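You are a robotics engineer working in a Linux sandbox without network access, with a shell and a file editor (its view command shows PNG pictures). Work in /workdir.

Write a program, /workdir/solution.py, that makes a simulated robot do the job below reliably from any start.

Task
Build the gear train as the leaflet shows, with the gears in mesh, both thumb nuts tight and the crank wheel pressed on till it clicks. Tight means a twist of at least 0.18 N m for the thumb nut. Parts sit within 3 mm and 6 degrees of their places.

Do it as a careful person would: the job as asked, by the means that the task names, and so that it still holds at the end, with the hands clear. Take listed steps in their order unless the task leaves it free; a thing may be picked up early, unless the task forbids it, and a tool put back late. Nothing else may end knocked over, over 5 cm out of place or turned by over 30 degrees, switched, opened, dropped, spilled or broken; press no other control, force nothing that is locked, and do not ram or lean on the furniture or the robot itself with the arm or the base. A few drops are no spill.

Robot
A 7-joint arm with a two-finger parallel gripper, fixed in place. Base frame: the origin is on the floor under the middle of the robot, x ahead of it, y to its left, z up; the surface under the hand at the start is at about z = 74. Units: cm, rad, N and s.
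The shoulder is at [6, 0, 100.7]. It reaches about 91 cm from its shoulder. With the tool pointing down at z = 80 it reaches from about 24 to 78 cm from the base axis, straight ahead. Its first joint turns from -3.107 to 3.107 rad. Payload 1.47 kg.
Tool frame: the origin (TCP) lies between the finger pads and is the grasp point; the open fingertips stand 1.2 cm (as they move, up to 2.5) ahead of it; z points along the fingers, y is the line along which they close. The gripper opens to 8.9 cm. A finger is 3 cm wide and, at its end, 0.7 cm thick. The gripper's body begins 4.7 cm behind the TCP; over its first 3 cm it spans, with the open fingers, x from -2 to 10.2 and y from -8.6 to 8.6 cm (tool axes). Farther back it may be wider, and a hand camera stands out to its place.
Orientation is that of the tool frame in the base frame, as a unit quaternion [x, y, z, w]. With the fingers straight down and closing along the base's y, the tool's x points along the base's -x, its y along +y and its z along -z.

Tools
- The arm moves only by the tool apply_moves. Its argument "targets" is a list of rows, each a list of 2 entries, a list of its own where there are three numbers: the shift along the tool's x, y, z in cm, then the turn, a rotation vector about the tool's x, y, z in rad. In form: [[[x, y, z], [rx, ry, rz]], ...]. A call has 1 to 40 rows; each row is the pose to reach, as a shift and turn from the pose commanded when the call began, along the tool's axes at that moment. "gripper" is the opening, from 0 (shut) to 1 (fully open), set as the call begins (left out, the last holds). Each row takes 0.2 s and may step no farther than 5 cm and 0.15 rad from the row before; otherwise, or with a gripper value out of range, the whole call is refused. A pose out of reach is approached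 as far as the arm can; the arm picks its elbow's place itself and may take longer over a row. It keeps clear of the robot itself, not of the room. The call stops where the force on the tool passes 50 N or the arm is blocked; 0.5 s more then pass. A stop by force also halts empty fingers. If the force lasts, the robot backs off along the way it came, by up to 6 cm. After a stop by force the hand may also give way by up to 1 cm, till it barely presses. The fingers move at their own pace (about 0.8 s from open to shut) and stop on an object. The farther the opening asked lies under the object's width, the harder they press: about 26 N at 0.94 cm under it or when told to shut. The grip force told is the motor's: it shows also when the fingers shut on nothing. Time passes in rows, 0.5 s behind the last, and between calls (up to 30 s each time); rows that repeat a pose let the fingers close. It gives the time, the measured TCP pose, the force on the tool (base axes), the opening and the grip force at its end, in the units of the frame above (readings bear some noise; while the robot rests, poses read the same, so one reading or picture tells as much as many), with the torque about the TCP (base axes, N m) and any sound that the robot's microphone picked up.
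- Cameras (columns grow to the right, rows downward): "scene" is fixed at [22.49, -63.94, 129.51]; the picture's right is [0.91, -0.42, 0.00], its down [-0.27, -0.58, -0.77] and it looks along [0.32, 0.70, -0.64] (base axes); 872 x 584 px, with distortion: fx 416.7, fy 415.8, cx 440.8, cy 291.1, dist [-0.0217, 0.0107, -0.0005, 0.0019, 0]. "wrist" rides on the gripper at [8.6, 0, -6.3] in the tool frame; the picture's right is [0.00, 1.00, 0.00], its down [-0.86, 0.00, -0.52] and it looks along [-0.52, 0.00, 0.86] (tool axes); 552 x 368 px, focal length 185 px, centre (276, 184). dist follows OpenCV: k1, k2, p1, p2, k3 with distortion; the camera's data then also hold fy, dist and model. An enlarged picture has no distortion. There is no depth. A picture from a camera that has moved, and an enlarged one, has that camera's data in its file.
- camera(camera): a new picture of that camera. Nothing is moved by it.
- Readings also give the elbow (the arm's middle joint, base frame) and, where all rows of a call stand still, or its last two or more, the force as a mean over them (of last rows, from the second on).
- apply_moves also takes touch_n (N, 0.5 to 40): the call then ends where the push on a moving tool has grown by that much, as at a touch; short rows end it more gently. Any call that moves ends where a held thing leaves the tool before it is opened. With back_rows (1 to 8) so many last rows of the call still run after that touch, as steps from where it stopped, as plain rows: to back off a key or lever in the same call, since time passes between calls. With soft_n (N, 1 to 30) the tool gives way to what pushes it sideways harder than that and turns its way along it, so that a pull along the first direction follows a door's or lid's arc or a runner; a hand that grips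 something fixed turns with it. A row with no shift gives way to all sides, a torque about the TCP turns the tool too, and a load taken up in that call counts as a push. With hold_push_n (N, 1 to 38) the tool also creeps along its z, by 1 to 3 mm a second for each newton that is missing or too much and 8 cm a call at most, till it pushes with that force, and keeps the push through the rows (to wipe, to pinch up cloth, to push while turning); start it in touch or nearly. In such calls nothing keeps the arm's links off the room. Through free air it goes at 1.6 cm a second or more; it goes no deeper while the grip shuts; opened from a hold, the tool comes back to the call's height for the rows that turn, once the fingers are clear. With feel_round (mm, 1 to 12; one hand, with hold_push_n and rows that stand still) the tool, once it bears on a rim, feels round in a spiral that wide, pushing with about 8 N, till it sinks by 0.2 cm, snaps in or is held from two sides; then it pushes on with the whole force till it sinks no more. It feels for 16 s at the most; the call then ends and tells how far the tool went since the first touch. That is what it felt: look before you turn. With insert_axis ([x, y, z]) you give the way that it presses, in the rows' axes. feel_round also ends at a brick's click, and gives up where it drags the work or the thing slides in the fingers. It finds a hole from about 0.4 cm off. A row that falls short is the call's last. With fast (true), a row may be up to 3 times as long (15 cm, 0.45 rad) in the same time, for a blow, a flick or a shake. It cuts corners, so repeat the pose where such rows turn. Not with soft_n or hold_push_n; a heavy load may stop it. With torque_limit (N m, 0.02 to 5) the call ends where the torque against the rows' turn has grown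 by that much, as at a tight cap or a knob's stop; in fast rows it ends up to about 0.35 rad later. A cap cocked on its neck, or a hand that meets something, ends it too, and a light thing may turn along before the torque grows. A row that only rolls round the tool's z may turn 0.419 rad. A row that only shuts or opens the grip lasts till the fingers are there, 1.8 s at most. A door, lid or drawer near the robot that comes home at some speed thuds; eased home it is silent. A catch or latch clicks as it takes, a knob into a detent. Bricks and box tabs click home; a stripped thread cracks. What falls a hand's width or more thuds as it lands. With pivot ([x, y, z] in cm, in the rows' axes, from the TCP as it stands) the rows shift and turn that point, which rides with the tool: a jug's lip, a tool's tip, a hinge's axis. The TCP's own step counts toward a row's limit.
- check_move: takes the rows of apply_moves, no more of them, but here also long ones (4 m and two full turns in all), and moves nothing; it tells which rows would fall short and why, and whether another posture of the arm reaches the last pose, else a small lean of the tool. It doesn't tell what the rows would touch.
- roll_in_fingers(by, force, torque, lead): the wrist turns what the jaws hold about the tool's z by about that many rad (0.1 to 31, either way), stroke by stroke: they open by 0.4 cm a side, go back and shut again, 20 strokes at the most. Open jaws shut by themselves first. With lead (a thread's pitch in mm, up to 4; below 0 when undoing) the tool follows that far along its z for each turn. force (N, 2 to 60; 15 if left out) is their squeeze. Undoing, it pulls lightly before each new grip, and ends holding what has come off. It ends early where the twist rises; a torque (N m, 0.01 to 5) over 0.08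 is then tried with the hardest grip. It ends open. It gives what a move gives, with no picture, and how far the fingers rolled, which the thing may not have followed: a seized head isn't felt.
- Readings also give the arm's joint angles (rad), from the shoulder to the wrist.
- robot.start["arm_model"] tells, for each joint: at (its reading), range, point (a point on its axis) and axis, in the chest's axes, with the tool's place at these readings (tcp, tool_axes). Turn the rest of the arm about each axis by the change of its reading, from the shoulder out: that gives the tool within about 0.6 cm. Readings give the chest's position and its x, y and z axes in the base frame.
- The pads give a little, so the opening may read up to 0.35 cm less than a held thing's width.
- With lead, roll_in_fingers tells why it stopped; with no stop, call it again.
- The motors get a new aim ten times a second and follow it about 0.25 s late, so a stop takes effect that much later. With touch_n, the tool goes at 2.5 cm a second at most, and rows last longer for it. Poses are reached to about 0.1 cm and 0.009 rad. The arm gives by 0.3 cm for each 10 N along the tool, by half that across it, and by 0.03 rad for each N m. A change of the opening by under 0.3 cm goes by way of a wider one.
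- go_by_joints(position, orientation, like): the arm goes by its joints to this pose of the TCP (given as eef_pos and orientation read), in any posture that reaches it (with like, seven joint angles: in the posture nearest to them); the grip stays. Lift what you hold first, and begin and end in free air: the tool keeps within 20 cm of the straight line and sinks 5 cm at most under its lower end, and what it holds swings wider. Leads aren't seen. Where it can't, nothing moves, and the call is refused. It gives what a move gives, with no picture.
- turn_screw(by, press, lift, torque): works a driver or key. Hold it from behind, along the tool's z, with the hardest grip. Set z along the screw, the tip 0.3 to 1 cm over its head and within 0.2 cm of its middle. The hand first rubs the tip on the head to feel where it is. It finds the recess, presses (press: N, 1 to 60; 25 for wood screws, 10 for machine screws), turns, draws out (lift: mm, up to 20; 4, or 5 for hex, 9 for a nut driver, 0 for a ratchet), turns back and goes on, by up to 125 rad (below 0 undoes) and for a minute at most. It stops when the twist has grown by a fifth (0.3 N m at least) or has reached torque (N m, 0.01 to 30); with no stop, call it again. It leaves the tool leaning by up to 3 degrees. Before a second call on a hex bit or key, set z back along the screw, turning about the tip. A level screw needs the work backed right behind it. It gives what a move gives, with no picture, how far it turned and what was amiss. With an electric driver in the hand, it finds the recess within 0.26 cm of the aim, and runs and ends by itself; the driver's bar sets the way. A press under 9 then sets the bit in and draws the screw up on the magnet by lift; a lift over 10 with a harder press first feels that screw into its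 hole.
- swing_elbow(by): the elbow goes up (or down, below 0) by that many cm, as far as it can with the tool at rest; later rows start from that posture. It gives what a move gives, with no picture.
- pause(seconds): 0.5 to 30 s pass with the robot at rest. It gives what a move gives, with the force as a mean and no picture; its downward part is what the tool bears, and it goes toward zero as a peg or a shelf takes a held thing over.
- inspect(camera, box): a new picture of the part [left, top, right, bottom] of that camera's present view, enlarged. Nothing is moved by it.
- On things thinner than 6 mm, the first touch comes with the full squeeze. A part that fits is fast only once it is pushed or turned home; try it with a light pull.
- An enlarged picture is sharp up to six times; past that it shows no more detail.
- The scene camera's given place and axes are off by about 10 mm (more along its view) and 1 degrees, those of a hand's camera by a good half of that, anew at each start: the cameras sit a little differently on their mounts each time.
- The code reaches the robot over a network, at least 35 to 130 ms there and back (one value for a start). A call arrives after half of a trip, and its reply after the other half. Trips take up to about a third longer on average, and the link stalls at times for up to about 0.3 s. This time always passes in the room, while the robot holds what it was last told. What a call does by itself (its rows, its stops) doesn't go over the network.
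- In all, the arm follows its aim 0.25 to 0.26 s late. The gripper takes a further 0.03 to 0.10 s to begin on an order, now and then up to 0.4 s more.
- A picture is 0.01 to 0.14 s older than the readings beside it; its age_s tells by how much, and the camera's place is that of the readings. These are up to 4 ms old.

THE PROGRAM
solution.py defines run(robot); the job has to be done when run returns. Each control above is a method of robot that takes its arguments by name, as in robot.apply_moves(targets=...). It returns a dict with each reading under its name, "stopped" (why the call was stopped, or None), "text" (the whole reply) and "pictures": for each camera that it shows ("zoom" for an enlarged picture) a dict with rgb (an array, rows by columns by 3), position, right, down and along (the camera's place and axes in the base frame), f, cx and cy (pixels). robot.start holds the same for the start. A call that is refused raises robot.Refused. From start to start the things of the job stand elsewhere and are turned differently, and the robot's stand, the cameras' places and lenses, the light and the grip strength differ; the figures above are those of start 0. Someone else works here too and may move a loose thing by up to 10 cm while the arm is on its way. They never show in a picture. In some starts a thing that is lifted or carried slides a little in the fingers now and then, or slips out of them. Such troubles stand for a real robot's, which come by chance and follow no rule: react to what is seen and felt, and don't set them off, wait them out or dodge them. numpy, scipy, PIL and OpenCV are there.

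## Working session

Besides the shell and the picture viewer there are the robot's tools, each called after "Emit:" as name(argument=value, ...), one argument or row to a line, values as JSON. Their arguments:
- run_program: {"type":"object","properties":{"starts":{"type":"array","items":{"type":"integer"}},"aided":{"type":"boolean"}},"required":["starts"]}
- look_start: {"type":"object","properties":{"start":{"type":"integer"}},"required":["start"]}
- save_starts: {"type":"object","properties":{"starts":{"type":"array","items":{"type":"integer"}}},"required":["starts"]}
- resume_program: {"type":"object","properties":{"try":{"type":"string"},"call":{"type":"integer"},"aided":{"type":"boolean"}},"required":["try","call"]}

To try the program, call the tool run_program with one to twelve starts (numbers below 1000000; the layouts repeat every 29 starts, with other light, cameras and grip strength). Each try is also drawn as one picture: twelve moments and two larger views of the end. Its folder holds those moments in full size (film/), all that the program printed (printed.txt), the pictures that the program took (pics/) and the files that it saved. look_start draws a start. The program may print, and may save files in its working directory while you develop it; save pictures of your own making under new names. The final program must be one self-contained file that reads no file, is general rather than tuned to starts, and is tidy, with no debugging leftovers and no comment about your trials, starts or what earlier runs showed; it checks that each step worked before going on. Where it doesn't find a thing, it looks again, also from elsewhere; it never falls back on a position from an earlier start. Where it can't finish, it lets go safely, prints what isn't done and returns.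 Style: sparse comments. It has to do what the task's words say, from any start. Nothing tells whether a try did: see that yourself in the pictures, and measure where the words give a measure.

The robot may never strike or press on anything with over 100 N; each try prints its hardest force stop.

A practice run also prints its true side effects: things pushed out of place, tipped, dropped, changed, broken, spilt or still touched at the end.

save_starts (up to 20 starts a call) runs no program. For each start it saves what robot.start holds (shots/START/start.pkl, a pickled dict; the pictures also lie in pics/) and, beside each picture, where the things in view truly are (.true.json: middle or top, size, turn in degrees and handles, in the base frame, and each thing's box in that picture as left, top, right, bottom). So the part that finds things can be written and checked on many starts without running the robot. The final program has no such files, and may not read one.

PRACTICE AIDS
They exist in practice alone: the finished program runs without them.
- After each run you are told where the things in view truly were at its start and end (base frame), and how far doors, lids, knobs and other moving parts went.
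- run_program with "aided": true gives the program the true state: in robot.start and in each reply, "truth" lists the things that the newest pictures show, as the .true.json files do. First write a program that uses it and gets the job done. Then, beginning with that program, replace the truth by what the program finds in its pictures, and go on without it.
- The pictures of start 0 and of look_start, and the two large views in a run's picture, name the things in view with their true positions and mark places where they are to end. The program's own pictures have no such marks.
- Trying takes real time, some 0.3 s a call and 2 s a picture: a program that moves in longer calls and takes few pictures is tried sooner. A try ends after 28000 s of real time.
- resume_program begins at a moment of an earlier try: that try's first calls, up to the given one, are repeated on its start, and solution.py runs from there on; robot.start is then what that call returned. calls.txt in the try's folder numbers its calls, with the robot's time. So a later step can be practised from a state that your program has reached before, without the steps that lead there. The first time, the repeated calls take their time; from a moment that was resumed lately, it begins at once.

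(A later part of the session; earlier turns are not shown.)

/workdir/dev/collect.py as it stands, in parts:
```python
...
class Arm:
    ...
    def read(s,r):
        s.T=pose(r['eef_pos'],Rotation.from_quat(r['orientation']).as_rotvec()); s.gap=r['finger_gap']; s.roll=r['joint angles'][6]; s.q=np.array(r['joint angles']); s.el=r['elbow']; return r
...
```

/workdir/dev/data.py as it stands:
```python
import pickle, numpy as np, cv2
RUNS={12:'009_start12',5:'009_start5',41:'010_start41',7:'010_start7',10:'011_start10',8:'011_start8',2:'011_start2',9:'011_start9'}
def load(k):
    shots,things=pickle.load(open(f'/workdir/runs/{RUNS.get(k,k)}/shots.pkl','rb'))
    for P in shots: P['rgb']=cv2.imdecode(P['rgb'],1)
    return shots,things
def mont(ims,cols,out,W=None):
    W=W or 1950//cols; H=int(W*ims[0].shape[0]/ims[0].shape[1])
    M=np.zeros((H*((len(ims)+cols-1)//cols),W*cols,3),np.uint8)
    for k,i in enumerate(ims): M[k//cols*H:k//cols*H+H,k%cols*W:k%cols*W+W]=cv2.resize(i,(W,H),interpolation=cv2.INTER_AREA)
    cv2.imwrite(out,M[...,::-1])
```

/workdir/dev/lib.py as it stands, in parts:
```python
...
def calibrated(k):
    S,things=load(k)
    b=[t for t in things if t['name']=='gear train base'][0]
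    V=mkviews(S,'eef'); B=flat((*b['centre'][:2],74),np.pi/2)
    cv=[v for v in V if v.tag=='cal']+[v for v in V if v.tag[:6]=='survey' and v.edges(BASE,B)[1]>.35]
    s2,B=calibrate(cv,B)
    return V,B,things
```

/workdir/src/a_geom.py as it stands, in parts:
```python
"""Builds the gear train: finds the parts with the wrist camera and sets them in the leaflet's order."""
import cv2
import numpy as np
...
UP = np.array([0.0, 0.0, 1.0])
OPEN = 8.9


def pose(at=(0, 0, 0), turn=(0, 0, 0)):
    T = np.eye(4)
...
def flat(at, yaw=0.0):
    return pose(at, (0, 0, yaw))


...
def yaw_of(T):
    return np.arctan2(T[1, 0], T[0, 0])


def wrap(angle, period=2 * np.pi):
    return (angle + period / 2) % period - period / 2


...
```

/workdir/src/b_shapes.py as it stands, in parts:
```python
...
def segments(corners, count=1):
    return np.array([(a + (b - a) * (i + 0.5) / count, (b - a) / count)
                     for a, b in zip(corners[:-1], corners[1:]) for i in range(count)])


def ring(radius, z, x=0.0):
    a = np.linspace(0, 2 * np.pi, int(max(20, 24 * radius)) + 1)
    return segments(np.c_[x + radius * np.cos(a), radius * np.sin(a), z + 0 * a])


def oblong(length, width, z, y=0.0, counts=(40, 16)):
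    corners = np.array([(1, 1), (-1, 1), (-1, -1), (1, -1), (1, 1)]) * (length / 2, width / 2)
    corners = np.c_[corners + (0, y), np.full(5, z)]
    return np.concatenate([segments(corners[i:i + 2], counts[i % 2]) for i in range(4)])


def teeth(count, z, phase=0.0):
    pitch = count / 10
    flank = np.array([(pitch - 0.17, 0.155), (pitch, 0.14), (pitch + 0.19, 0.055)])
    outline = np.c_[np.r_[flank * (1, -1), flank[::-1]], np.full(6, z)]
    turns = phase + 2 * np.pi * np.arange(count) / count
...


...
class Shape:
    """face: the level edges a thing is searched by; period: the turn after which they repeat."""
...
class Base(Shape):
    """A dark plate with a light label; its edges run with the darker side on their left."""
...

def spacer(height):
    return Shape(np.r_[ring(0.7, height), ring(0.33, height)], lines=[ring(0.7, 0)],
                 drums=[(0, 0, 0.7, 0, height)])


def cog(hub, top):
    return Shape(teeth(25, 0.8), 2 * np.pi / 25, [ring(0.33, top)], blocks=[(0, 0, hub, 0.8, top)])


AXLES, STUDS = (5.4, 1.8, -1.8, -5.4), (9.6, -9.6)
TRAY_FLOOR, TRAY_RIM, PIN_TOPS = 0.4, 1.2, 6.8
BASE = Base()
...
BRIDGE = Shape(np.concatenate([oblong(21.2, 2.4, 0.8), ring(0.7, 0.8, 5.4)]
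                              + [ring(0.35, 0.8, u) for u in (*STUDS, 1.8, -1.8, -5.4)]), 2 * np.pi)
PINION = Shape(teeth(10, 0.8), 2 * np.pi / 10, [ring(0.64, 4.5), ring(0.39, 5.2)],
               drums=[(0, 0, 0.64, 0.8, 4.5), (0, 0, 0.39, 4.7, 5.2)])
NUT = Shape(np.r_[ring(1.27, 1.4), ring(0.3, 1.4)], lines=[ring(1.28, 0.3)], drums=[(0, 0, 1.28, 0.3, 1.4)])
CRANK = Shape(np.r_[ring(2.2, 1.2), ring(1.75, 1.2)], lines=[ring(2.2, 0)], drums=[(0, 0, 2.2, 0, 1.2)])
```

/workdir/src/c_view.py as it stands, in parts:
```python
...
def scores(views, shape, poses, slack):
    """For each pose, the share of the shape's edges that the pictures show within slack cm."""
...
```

View /workdir/pics/a.png

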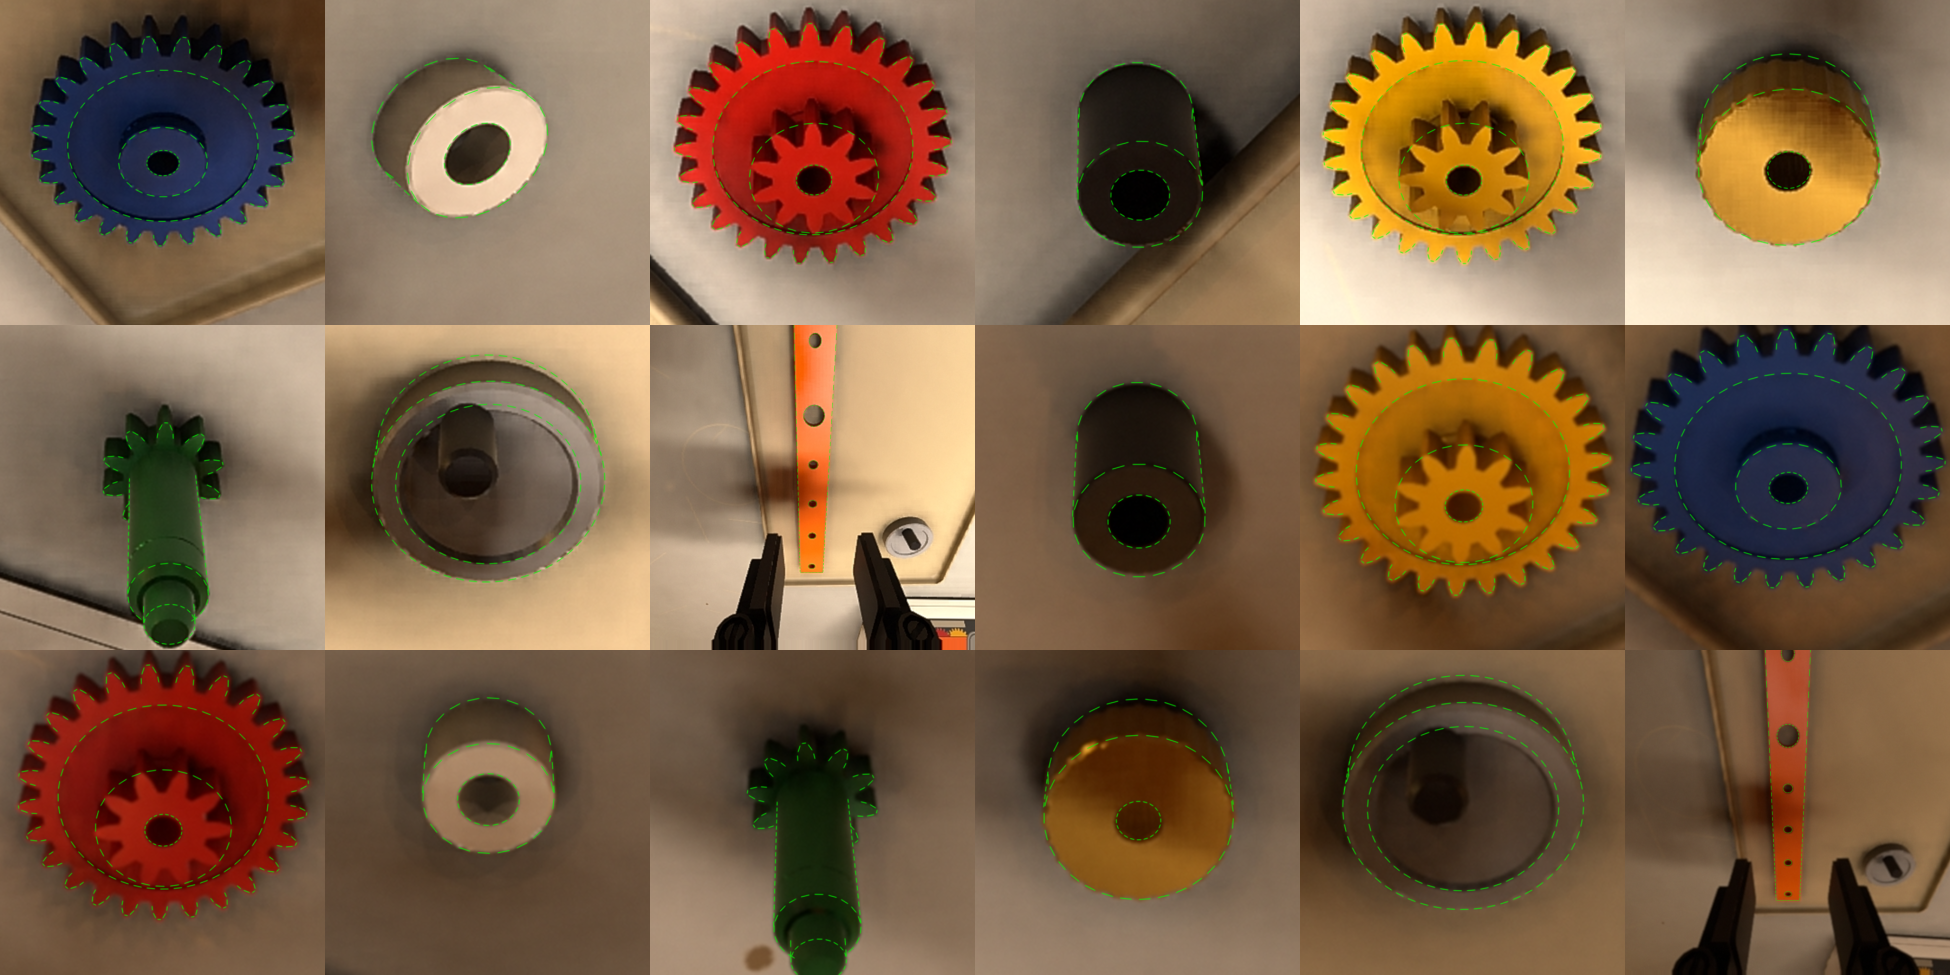

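```bash
cd /workdir; python - <<'E'
s=open('src/b_shapes.py').read()
i=s.index('def ring('); j=s.index('def oblong(')
s=s[:i]+'''def ring(radius, z, x=0.0):
    count = int(max(20, 24 * radius))
    way = np.exp(2j * np.pi * np.arange(count) / count)
    at, along = x + radius * way, 2j * np.pi * radius * way / count
    return np.stack([np.c_[at.real, at.imag, np.full(count, z)], np.c_[along.real, along.imag, np.zeros(count)]], 1)


'''+s[j:]
s=s.replace("(pitch - 0.17, 0.155), (pitch, 0.14), (pitch + 0.19, 0.055)","(pitch - 0.17, 0.175), (pitch, 0.147), (pitch + 0.195, 0.053)")
i=s.index('def spacer(')
s=s[:i]+'''def spacer(height):
    return Shape(np.r_[ring(0.7, height - 0.04), ring(0.32, height)], lines=[ring(0.7, 0.04)],
                 drums=[(0, 0, 0.7, 0.04, height - 0.04)])


AXLES, STUDS = (5.4, 1.8, -1.8, -5.4), (9.6, -9.6)
BASE = Base()
TRAYS = [Shape(oblong(length, 19, 1.1, counts=(40, 40)), np.pi) for length in (24, 26)]
LEAFLET = Shape(segments(np.array([(-21, 0, 0.1), (21, 0, 0.1)]), 80), np.pi)
PINION = Shape(teeth(10, 0.8), 2 * np.pi / 10, [ring(0.64, 4.46), ring(0.3, 5.4)],
               drums=[(0, 0, 0.64, 0.8, 4.46), (0, 0, 0.39, 4.6, 5.25)])
DOUBLE = Shape(teeth(25, 0.8), 2 * np.pi / 5, [teeth(10, 1.8), ring(0.315, 1.81), ring(1.96, 0.82)],
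               blocks=[(0, 0, 1.1, 0.8, 1.8)])
SINGLE = Shape(teeth(25, 0.8), 2 * np.pi / 25, [ring(0.89, 1.17), ring(0.315, 1.21), ring(1.96, 0.82)],
               blocks=[(0, 0, 0.9, 0.8, 1.17)])
BRIDGE = Shape(np.concatenate([oblong(21.2, 2.4, 0.8), ring(0.7, 0.8, AXLES[0])]
                              + [ring(0.35, 0.8, u) for u in STUDS + AXLES[1:]]), np.pi)
NUT = Shape(np.r_[ring(1.27, 1.37), ring(0.32, 1.4)], lines=[ring(1.26, 0.3)], drums=[(0, 0, 1.26, 0.3, 1.37)])
CRANK = Shape(np.r_[ring(2.19, 1.13), ring(1.7, 1.2)], lines=[ring(2.19, 0.13)], drums=[(0, 0, 2.19, 0.13, 1.13)])


@dataclass(eq=False)
class Part:
    name: str
    shape: Shape
    width: float        # between the fingers
    height: float
    grip: float         # of the fingertips above its foot
    along: float        # its place on the base's row of pins
    entry: float        # height of its foot over the table as it meets the pin
    seat: float         # and when it is home
    hue: float = None   # degrees, for the coloured parts
    dark: bool = None   # for the spacers


PARTS = [
    Part("short spacer", spacer(0.95), 1.4, 0.95, 0.15, -1.8, 5.9, 1.4, dark=False),
    Part("long spacer", spacer(1.9), 1.4, 1.9, 0.5, -5.4, 5.9, 1.4, dark=True),
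    Part("drive pinion", PINION, 1.3, 5.4, 2.0, 5.4, 5.2, 1.4, hue=134),
    Part("yellow double gear", DOUBLE, 5.4, 1.8, 0.15, 1.8, 5.9, 1.4, hue=56),
    Part("red double gear", DOUBLE, 5.4, 1.8, 0.15, -1.8, 5.9, 2.35, hue=2),
    Part("blue output gear", SINGLE, 5.4, 1.2, 0.15, -5.4, 5.9, 3.3, hue=-144),
    Part("bridge plate", BRIDGE, 2.4, 0.8, 0.15, 0.0, 6.8, 4.6),
    Part("first thumb nut", NUT, 2.6, 1.4, 0.4, 9.6, 6.6, 6.0),
    Part("second thumb nut", NUT, 2.6, 1.4, 0.4, -9.6, 6.6, 6.0),
    Part("crank wheel", CRANK, 4.4, 3.0, 0.2, 5.4, 6.8, 6.0),
]
'''
open('src/b_shapes.py','w').write(s)
s=open('src/a_geom.py').read()
s=s.replace('import cv2','from dataclasses import dataclass\n\nimport cv2').replace("OPEN = 8.9\n","OPEN = 8.9\nTABLE = 74.0\nSHOULDER = np.array([6.0, 0.0, 100.7])\n")
open('src/a_geom.py','w').write(s)
E
cd dev; cat > u7.py <<'E'
from lib import *
for k in (12,5,8):
    V,B,things=calibrated(k)
    for v in V:
        if 'double' not in v.tag: continue
        t=[t for t in things if t['name']==v.tag[6:]][0]
        T=flat((*t['centre'][:2],t['foot_top_z'][0]),np.radians(t['yaw']))
        s,T=fit([v],SINGLE,T,(.3,.3,0,0,0,.1),.15)
        sh=Shape(teeth(10,1.8)); a=np.radians(np.arange(0,36,1.)); sc=[scores([v],sh,[T@flat((0,0,0),x)],.04)[0] for x in a]
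        s2,U=fit([v],sh,T@flat((0,0,0),a[np.argmax(sc)]),(0,0,.1,0,0,.1),.1)
        print(k,v.tag,np.argmax(sc),round(max(sc),2),np.degrees(wrap(yaw_of(U)-yaw_of(T))).round(1),(U[2,3]-T[2,3]).round(3))
E
python u7.py
```

```text
12 hover red double gear 0 0.77 0.0 0.016
12 hover yellow double gear 0 0.71 0.0 0.016
5 hover yellow double gear 0 0.8 -0.0 0.023
5 hover red double gear 0 0.78 -0.1 0.029
8 hover red double gear 0 0.8 0.1 0.015
8 hover yellow double gear 0 0.65 0.1 0.02
```

```bash
cd /workdir; ls -la . src dev runs | head -150; cat src/a_geom.py src/b_shapes.py
```

```text
.:
total 40
drwxr-xr-x  8 agent agent 4096 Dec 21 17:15 .
drwxr-xr-x 22 root  root  4096 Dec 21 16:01 ..
drwxr-xr-x  2 agent agent 4096 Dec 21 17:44 dev
drwxr-xr-x  2 agent agent 4096 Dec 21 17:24 pics
drwxr-xr-x 17 agent agent 4096 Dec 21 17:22 runs
drwxr-xr-x 17 agent agent 4096 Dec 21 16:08 shots
-rw-r--r--  1 agent agent 6512 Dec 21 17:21 solution.py
drwxr-xr-x  2 agent agent 4096 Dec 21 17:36 src
drwxr-xr-x  3 agent agent 4096 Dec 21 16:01 start0

dev:
total 116
drwxr-xr-x 2 agent agent 4096 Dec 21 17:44 .
drwxr-xr-x 8 agent agent 4096 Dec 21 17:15 ..
-rw-r--r-- 1 agent agent 3020 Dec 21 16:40 aid1.py
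-rw-r--r-- 1 agent agent 3279 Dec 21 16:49 aid2.py
-rw-r--r-- 1 agent agent 1963 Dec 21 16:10 arm0.py
-rw-r--r-- 1 agent agent 3059 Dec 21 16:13 arm1.py
-rw-r--r-- 1 agent agent 4058 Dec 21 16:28 arm2.py
-rw-r--r-- 1 agent agent 5030 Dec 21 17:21 collect.py
-rw-r--r-- 1 agent agent  657 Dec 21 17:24 data.py
-rw-r--r-- 1 agent agent  176 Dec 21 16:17 fix004.npy
-rw-r--r-- 1 agent agent  176 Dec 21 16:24 fix004b.npy
-rw-r--r-- 1 agent agent  176 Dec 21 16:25 fix004c.npy
-rw-r--r-- 1 agent agent 1370 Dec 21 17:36 lib.py
-rw-r--r-- 1 agent agent  458 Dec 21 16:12 mont.py
-rw-r--r-- 1 agent agent 2689 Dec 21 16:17 t1.py
-rw-r--r-- 1 agent agent  830 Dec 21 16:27 t2.py
-rw-r--r-- 1 agent agent 2287 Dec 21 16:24 t3.py
-rw-r--r-- 1 agent agent 1627 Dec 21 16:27 t4.py
-rw-r--r-- 1 agent agent 2634 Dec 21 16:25 t5.py
-rw-r--r-- 1 agent agent  649 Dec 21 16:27 t6.py
-rw-r--r-- 1 agent agent  756 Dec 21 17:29 u1.py
-rw-r--r-- 1 agent agent  403 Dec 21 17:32 u2.py
-rw-r--r-- 1 agent agent 1311 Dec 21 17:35 u3.py
-rw-r--r-- 1 agent agent 1593 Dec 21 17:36 u4.py
-rw-r--r-- 1 agent agent 1089 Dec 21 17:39 u5.py
-rw-r--r-- 1 agent agent 2708 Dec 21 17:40 u6.py
-rw-r--r-- 1 agent agent  636 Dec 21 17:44 u7.py
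-rw-r--r-- 1 agent agent 1126 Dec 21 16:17 v0.py

runs:
total 68
drwxr-xr-x 17 agent agent 4096 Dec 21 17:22 .
drwxr-xr-x  8 agent agent 4096 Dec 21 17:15 ..
drwxr-xr-x  4 agent agent 4096 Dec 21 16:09 002_start0
drwxr-xr-x  4 agent agent 4096 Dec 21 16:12 003_start0
drwxr-xr-x  4 agent agent 4096 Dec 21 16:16 004_start0
drwxr-xr-x  4 agent agent 4096 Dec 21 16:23 005_start0
drwxr-xr-x  4 agent agent 4096 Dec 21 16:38 006_start0
drwxr-xr-x  4 agent agent 4096 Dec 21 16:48 007_start0
drwxr-xr-x  4 agent agent 4096 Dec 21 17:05 008_start0
drwxr-xr-x  4 agent agent 4096 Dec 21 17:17 009_start12
drwxr-xr-x  4 agent agent 4096 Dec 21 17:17 009_start5
drwxr-xr-x  4 agent agent 4096 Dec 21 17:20 010_start41
drwxr-xr-x  4 agent agent 4096 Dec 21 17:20 010_start7
drwxr-xr-x  4 agent agent 4096 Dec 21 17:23 011_start10
drwxr-xr-x  4 agent agent 4096 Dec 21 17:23 011_start2
drwxr-xr-x  4 agent agent 4096 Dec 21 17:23 011_start8
drwxr-xr-x  4 agent agent 4096 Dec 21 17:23 011_start9

src:
total 32
drwxr-xr-x 2 agent agent  4096 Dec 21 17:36 .
drwxr-xr-x 8 agent agent  4096 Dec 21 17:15 ..
-rw-r--r-- 1 agent agent  1569 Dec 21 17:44 a_geom.py
-rw-r--r-- 1 agent agent  6101 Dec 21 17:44 b_shapes.py
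-rw-r--r-- 1 agent agent 11249 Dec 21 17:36 c_view.py
"""Builds the gear train: finds the parts with the wrist camera and sets them in the leaflet's order."""
from dataclasses import dataclass

import cv2
import numpy as np
from scipy.ndimage import map_coordinates, maximum_filter
from scipy.spatial.transform import Rotation

UP = np.array([0.0, 0.0, 1.0])
OPEN = 8.9
TABLE = 74.0
SHOULDER = np.array([6.0, 0.0, 100.7])


def pose(at=(0, 0, 0), turn=(0, 0, 0)):
    T = np.eye(4)
    T[:3, :3] = Rotation.from_rotvec(turn).as_matrix()
    T[:3, 3] = at
    return T


def flat(at, yaw=0.0):
    return pose(at, (0, 0, yaw))


def hand(at, heading, tilt=0.0):
    """Fingers down, camera toward heading; tilt swings the fingers to the camera's side."""
    return flat(at, heading) @ pose(turn=(np.pi, 0, 0)) @ pose(turn=(0, tilt, 0))


def shifted(T, by):
    return pose(by) @ T


def place(T, points):
    return np.asarray(points) @ T[:3, :3].T + T[:3, 3]


def rotvec(R):
    return Rotation.from_matrix(R[:3, :3]).as_rotvec()


def yaw_of(T):
    return np.arctan2(T[1, 0], T[0, 0])


def wrap(angle, period=2 * np.pi):
    return (angle + period / 2) % period - period / 2


def unit(v):
    return v / (np.linalg.norm(v, axis=-1, keepdims=True) + 1e-9)


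def grid(*axes):
    return np.stack(np.meshgrid(*axes, indexing="ij"), -1).reshape(-1, len(axes))


def span(reach, step):
    n = int(round(reach / step))
    return np.arange(-n, n + 1) * step


def fingertip(gap):
    """How far the fingertips stand ahead of the TCP."""
    return np.sqrt(5.5 ** 2 - (gap / 2 - 0.894) ** 2) - 2.984


inv = np.linalg.inv


# Shapes. An edge is a short segment, given as its middle and its direction times its length.

def segments(corners, count=1):
    return np.array([(a + (b - a) * (i + 0.5) / count, (b - a) / count)
                     for a, b in zip(corners[:-1], corners[1:]) for i in range(count)])


def ring(radius, z, x=0.0):
    count = int(max(20, 24 * radius))
    way = np.exp(2j * np.pi * np.arange(count) / count)
    at, along = x + radius * way, 2j * np.pi * radius * way / count
    return np.stack([np.c_[at.real, at.imag, np.full(count, z)], np.c_[along.real, along.imag, np.zeros(count)]], 1)


def oblong(length, width, z, y=0.0, counts=(40, 16)):
    corners = np.array([(1, 1), (-1, 1), (-1, -1), (1, -1), (1, 1)]) * (length / 2, width / 2)
    corners = np.c_[corners + (0, y), np.full(5, z)]
    return np.concatenate([segments(corners[i:i + 2], counts[i % 2]) for i in range(4)])


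def teeth(count, z, phase=0.0):
    pitch = count / 10
    flank = np.array([(pitch - 0.17, 0.175), (pitch, 0.147), (pitch + 0.195, 0.053)])
    outline = np.c_[np.r_[flank * (1, -1), flank[::-1]], np.full(6, z)]
    turns = phase + 2 * np.pi * np.arange(count) / count
    return np.concatenate([segments(place(flat((0, 0, 0), a), outline)) for a in turns])


def behind(points, eye, drum):
    """Which points an upright drum (x, y, radius, bottom, top) hides from the eye."""
    x, y, radius, low, high = drum
    ray = eye - points
    ends = np.sort((np.array([low, high]) - points[:, 2:]) / (ray[:, 2:] + 1e-9), axis=1).clip(0, 1)
    off = points[:, :2] - (x, y)
    nearest = -(off * ray[:, :2]).sum(1) / ((ray[:, :2] ** 2).sum(1) + 1e-9)
    nearest = nearest.clip(ends[:, 0], ends[:, 1])
    miss = np.linalg.norm(off + nearest[:, None] * ray[:, :2], axis=1)
    return (ends[:, 1] - ends[:, 0] > 1e-3) & (miss < radius - 0.02)


class Shape:
    """face: the level edges a thing is searched by; period: the turn after which they repeat."""

    fold = 2

    def __init__(self, face, period=0.0, lines=(), drums=(), blocks=()):
        self.face, self.period, self.drums = face, period, drums
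        self.solids = list(drums) + list(blocks)
        self.lines = np.concatenate([face, *lines])
        self.radius = np.linalg.norm(face[:, 0, :2], axis=1).max()

    def edges(self, eye):
        edges = [self.lines]
        for x, y, radius, low, high in self.drums:
            view = eye[:2] - (x, y)
            open_angle = np.arccos(min(1.0, radius / (np.linalg.norm(view) + 1e-9)))
            for a in np.arctan2(view[1], view[0]) + np.array([-1, 1]) * open_angle:
                side = (x + radius * np.cos(a), y + radius * np.sin(a))
                edges.append(segments(np.array([(*side, low), (*side, high)]), int((high - low) / 0.2)))
        return self.unhidden(np.concatenate(edges), eye)

    def unhidden(self, edges, eye):
        for solid in self.solids:
            edges = edges[~behind(edges[:, 0], eye, solid)]
        return edges


class Base(Shape):
    """A dark plate with a light label; its edges run with the darker side on their left."""

    fold = 1

    def __init__(self):
        self.label = oblong(7.55, 1.14, 1.22, 3.35, (20, 14)) * [[1], [-1]]
        self.rim = oblong(23, 8.5, 1.07, counts=(36, 28))
        pins = [(u, 0, 0.45, 1.2, 5.9) for u in AXLES] + [(u, 0, 0.9, 1.2, 6.6) for u in STUDS]
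        super().__init__(np.r_[self.label, self.rim], 2 * np.pi, blocks=pins)

    def edges(self, eye):
        turned_away = ((eye - self.rim[:, 0]) * np.cross(self.rim[:, 1], UP)).sum(1) < 0
        return self.unhidden(np.r_[self.label, self.rim[turned_away]], eye)


def spacer(height):
    return Shape(np.r_[ring(0.7, height - 0.04), ring(0.32, height)], lines=[ring(0.7, 0.04)],
                 drums=[(0, 0, 0.7, 0.04, height - 0.04)])


AXLES, STUDS = (5.4, 1.8, -1.8, -5.4), (9.6, -9.6)
BASE = Base()
TRAYS = [Shape(oblong(length, 19, 1.1, counts=(40, 40)), np.pi) for length in (24, 26)]
LEAFLET = Shape(segments(np.array([(-21, 0, 0.1), (21, 0, 0.1)]), 80), np.pi)
PINION = Shape(teeth(10, 0.8), 2 * np.pi / 10, [ring(0.64, 4.46), ring(0.3, 5.4)],
               drums=[(0, 0, 0.64, 0.8, 4.46), (0, 0, 0.39, 4.6, 5.25)])
DOUBLE = Shape(teeth(25, 0.8), 2 * np.pi / 5, [teeth(10, 1.8), ring(0.315, 1.81), ring(1.96, 0.82)],
               blocks=[(0, 0, 1.1, 0.8, 1.8)])
SINGLE = Shape(teeth(25, 0.8), 2 * np.pi / 25, [ring(0.89, 1.17), ring(0.315, 1.21), ring(1.96, 0.82)],
               blocks=[(0, 0, 0.9, 0.8, 1.17)])
BRIDGE = Shape(np.concatenate([oblong(21.2, 2.4, 0.8), ring(0.7, 0.8, AXLES[0])]
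                              + [ring(0.35, 0.8, u) for u in STUDS + AXLES[1:]]), np.pi)
NUT = Shape(np.r_[ring(1.27, 1.37), ring(0.32, 1.4)], lines=[ring(1.26, 0.3)], drums=[(0, 0, 1.26, 0.3, 1.37)])
CRANK = Shape(np.r_[ring(2.19, 1.13), ring(1.7, 1.2)], lines=[ring(2.19, 0.13)], drums=[(0, 0, 2.19, 0.13, 1.13)])


@dataclass(eq=False)
class Part:
    name: str
    shape: Shape
    width: float        # between the fingers
    height: float
    grip: float         # of the fingertips above its foot
    along: float        # its place on the base's row of pins
    entry: float        # height of its foot over the table as it meets the pin
    seat: float         # and when it is home
    hue: float = None   # degrees, for the coloured parts
    dark: bool = None   # for the spacers


PARTS = [
    Part("short spacer", spacer(0.95), 1.4, 0.95, 0.15, -1.8, 5.9, 1.4, dark=False),
    Part("long spacer", spacer(1.9), 1.4, 1.9, 0.5, -5.4, 5.9, 1.4, dark=True),
    Part("drive pinion", PINION, 1.3, 5.4, 2.0, 5.4, 5.2, 1.4, hue=134),
    Part("yellow double gear", DOUBLE, 5.4, 1.8, 0.15, 1.8, 5.9, 1.4, hue=56),
    Part("red double gear", DOUBLE, 5.4, 1.8, 0.15, -1.8, 5.9, 2.35, hue=2),
    Part("blue output gear", SINGLE, 5.4, 1.2, 0.15, -5.4, 5.9, 3.3, hue=-144),
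    Part("bridge plate", BRIDGE, 2.4, 0.8, 0.15, 0.0, 6.8, 4.6),
    Part("first thumb nut", NUT, 2.6, 1.4, 0.4, 9.6, 6.6, 6.0),
    Part("second thumb nut", NUT, 2.6, 1.4, 0.4, -9.6, 6.6, 6.0),
    Part("crank wheel", CRANK, 4.4, 3.0, 0.2, 5.4, 6.8, 6.0),
]
```

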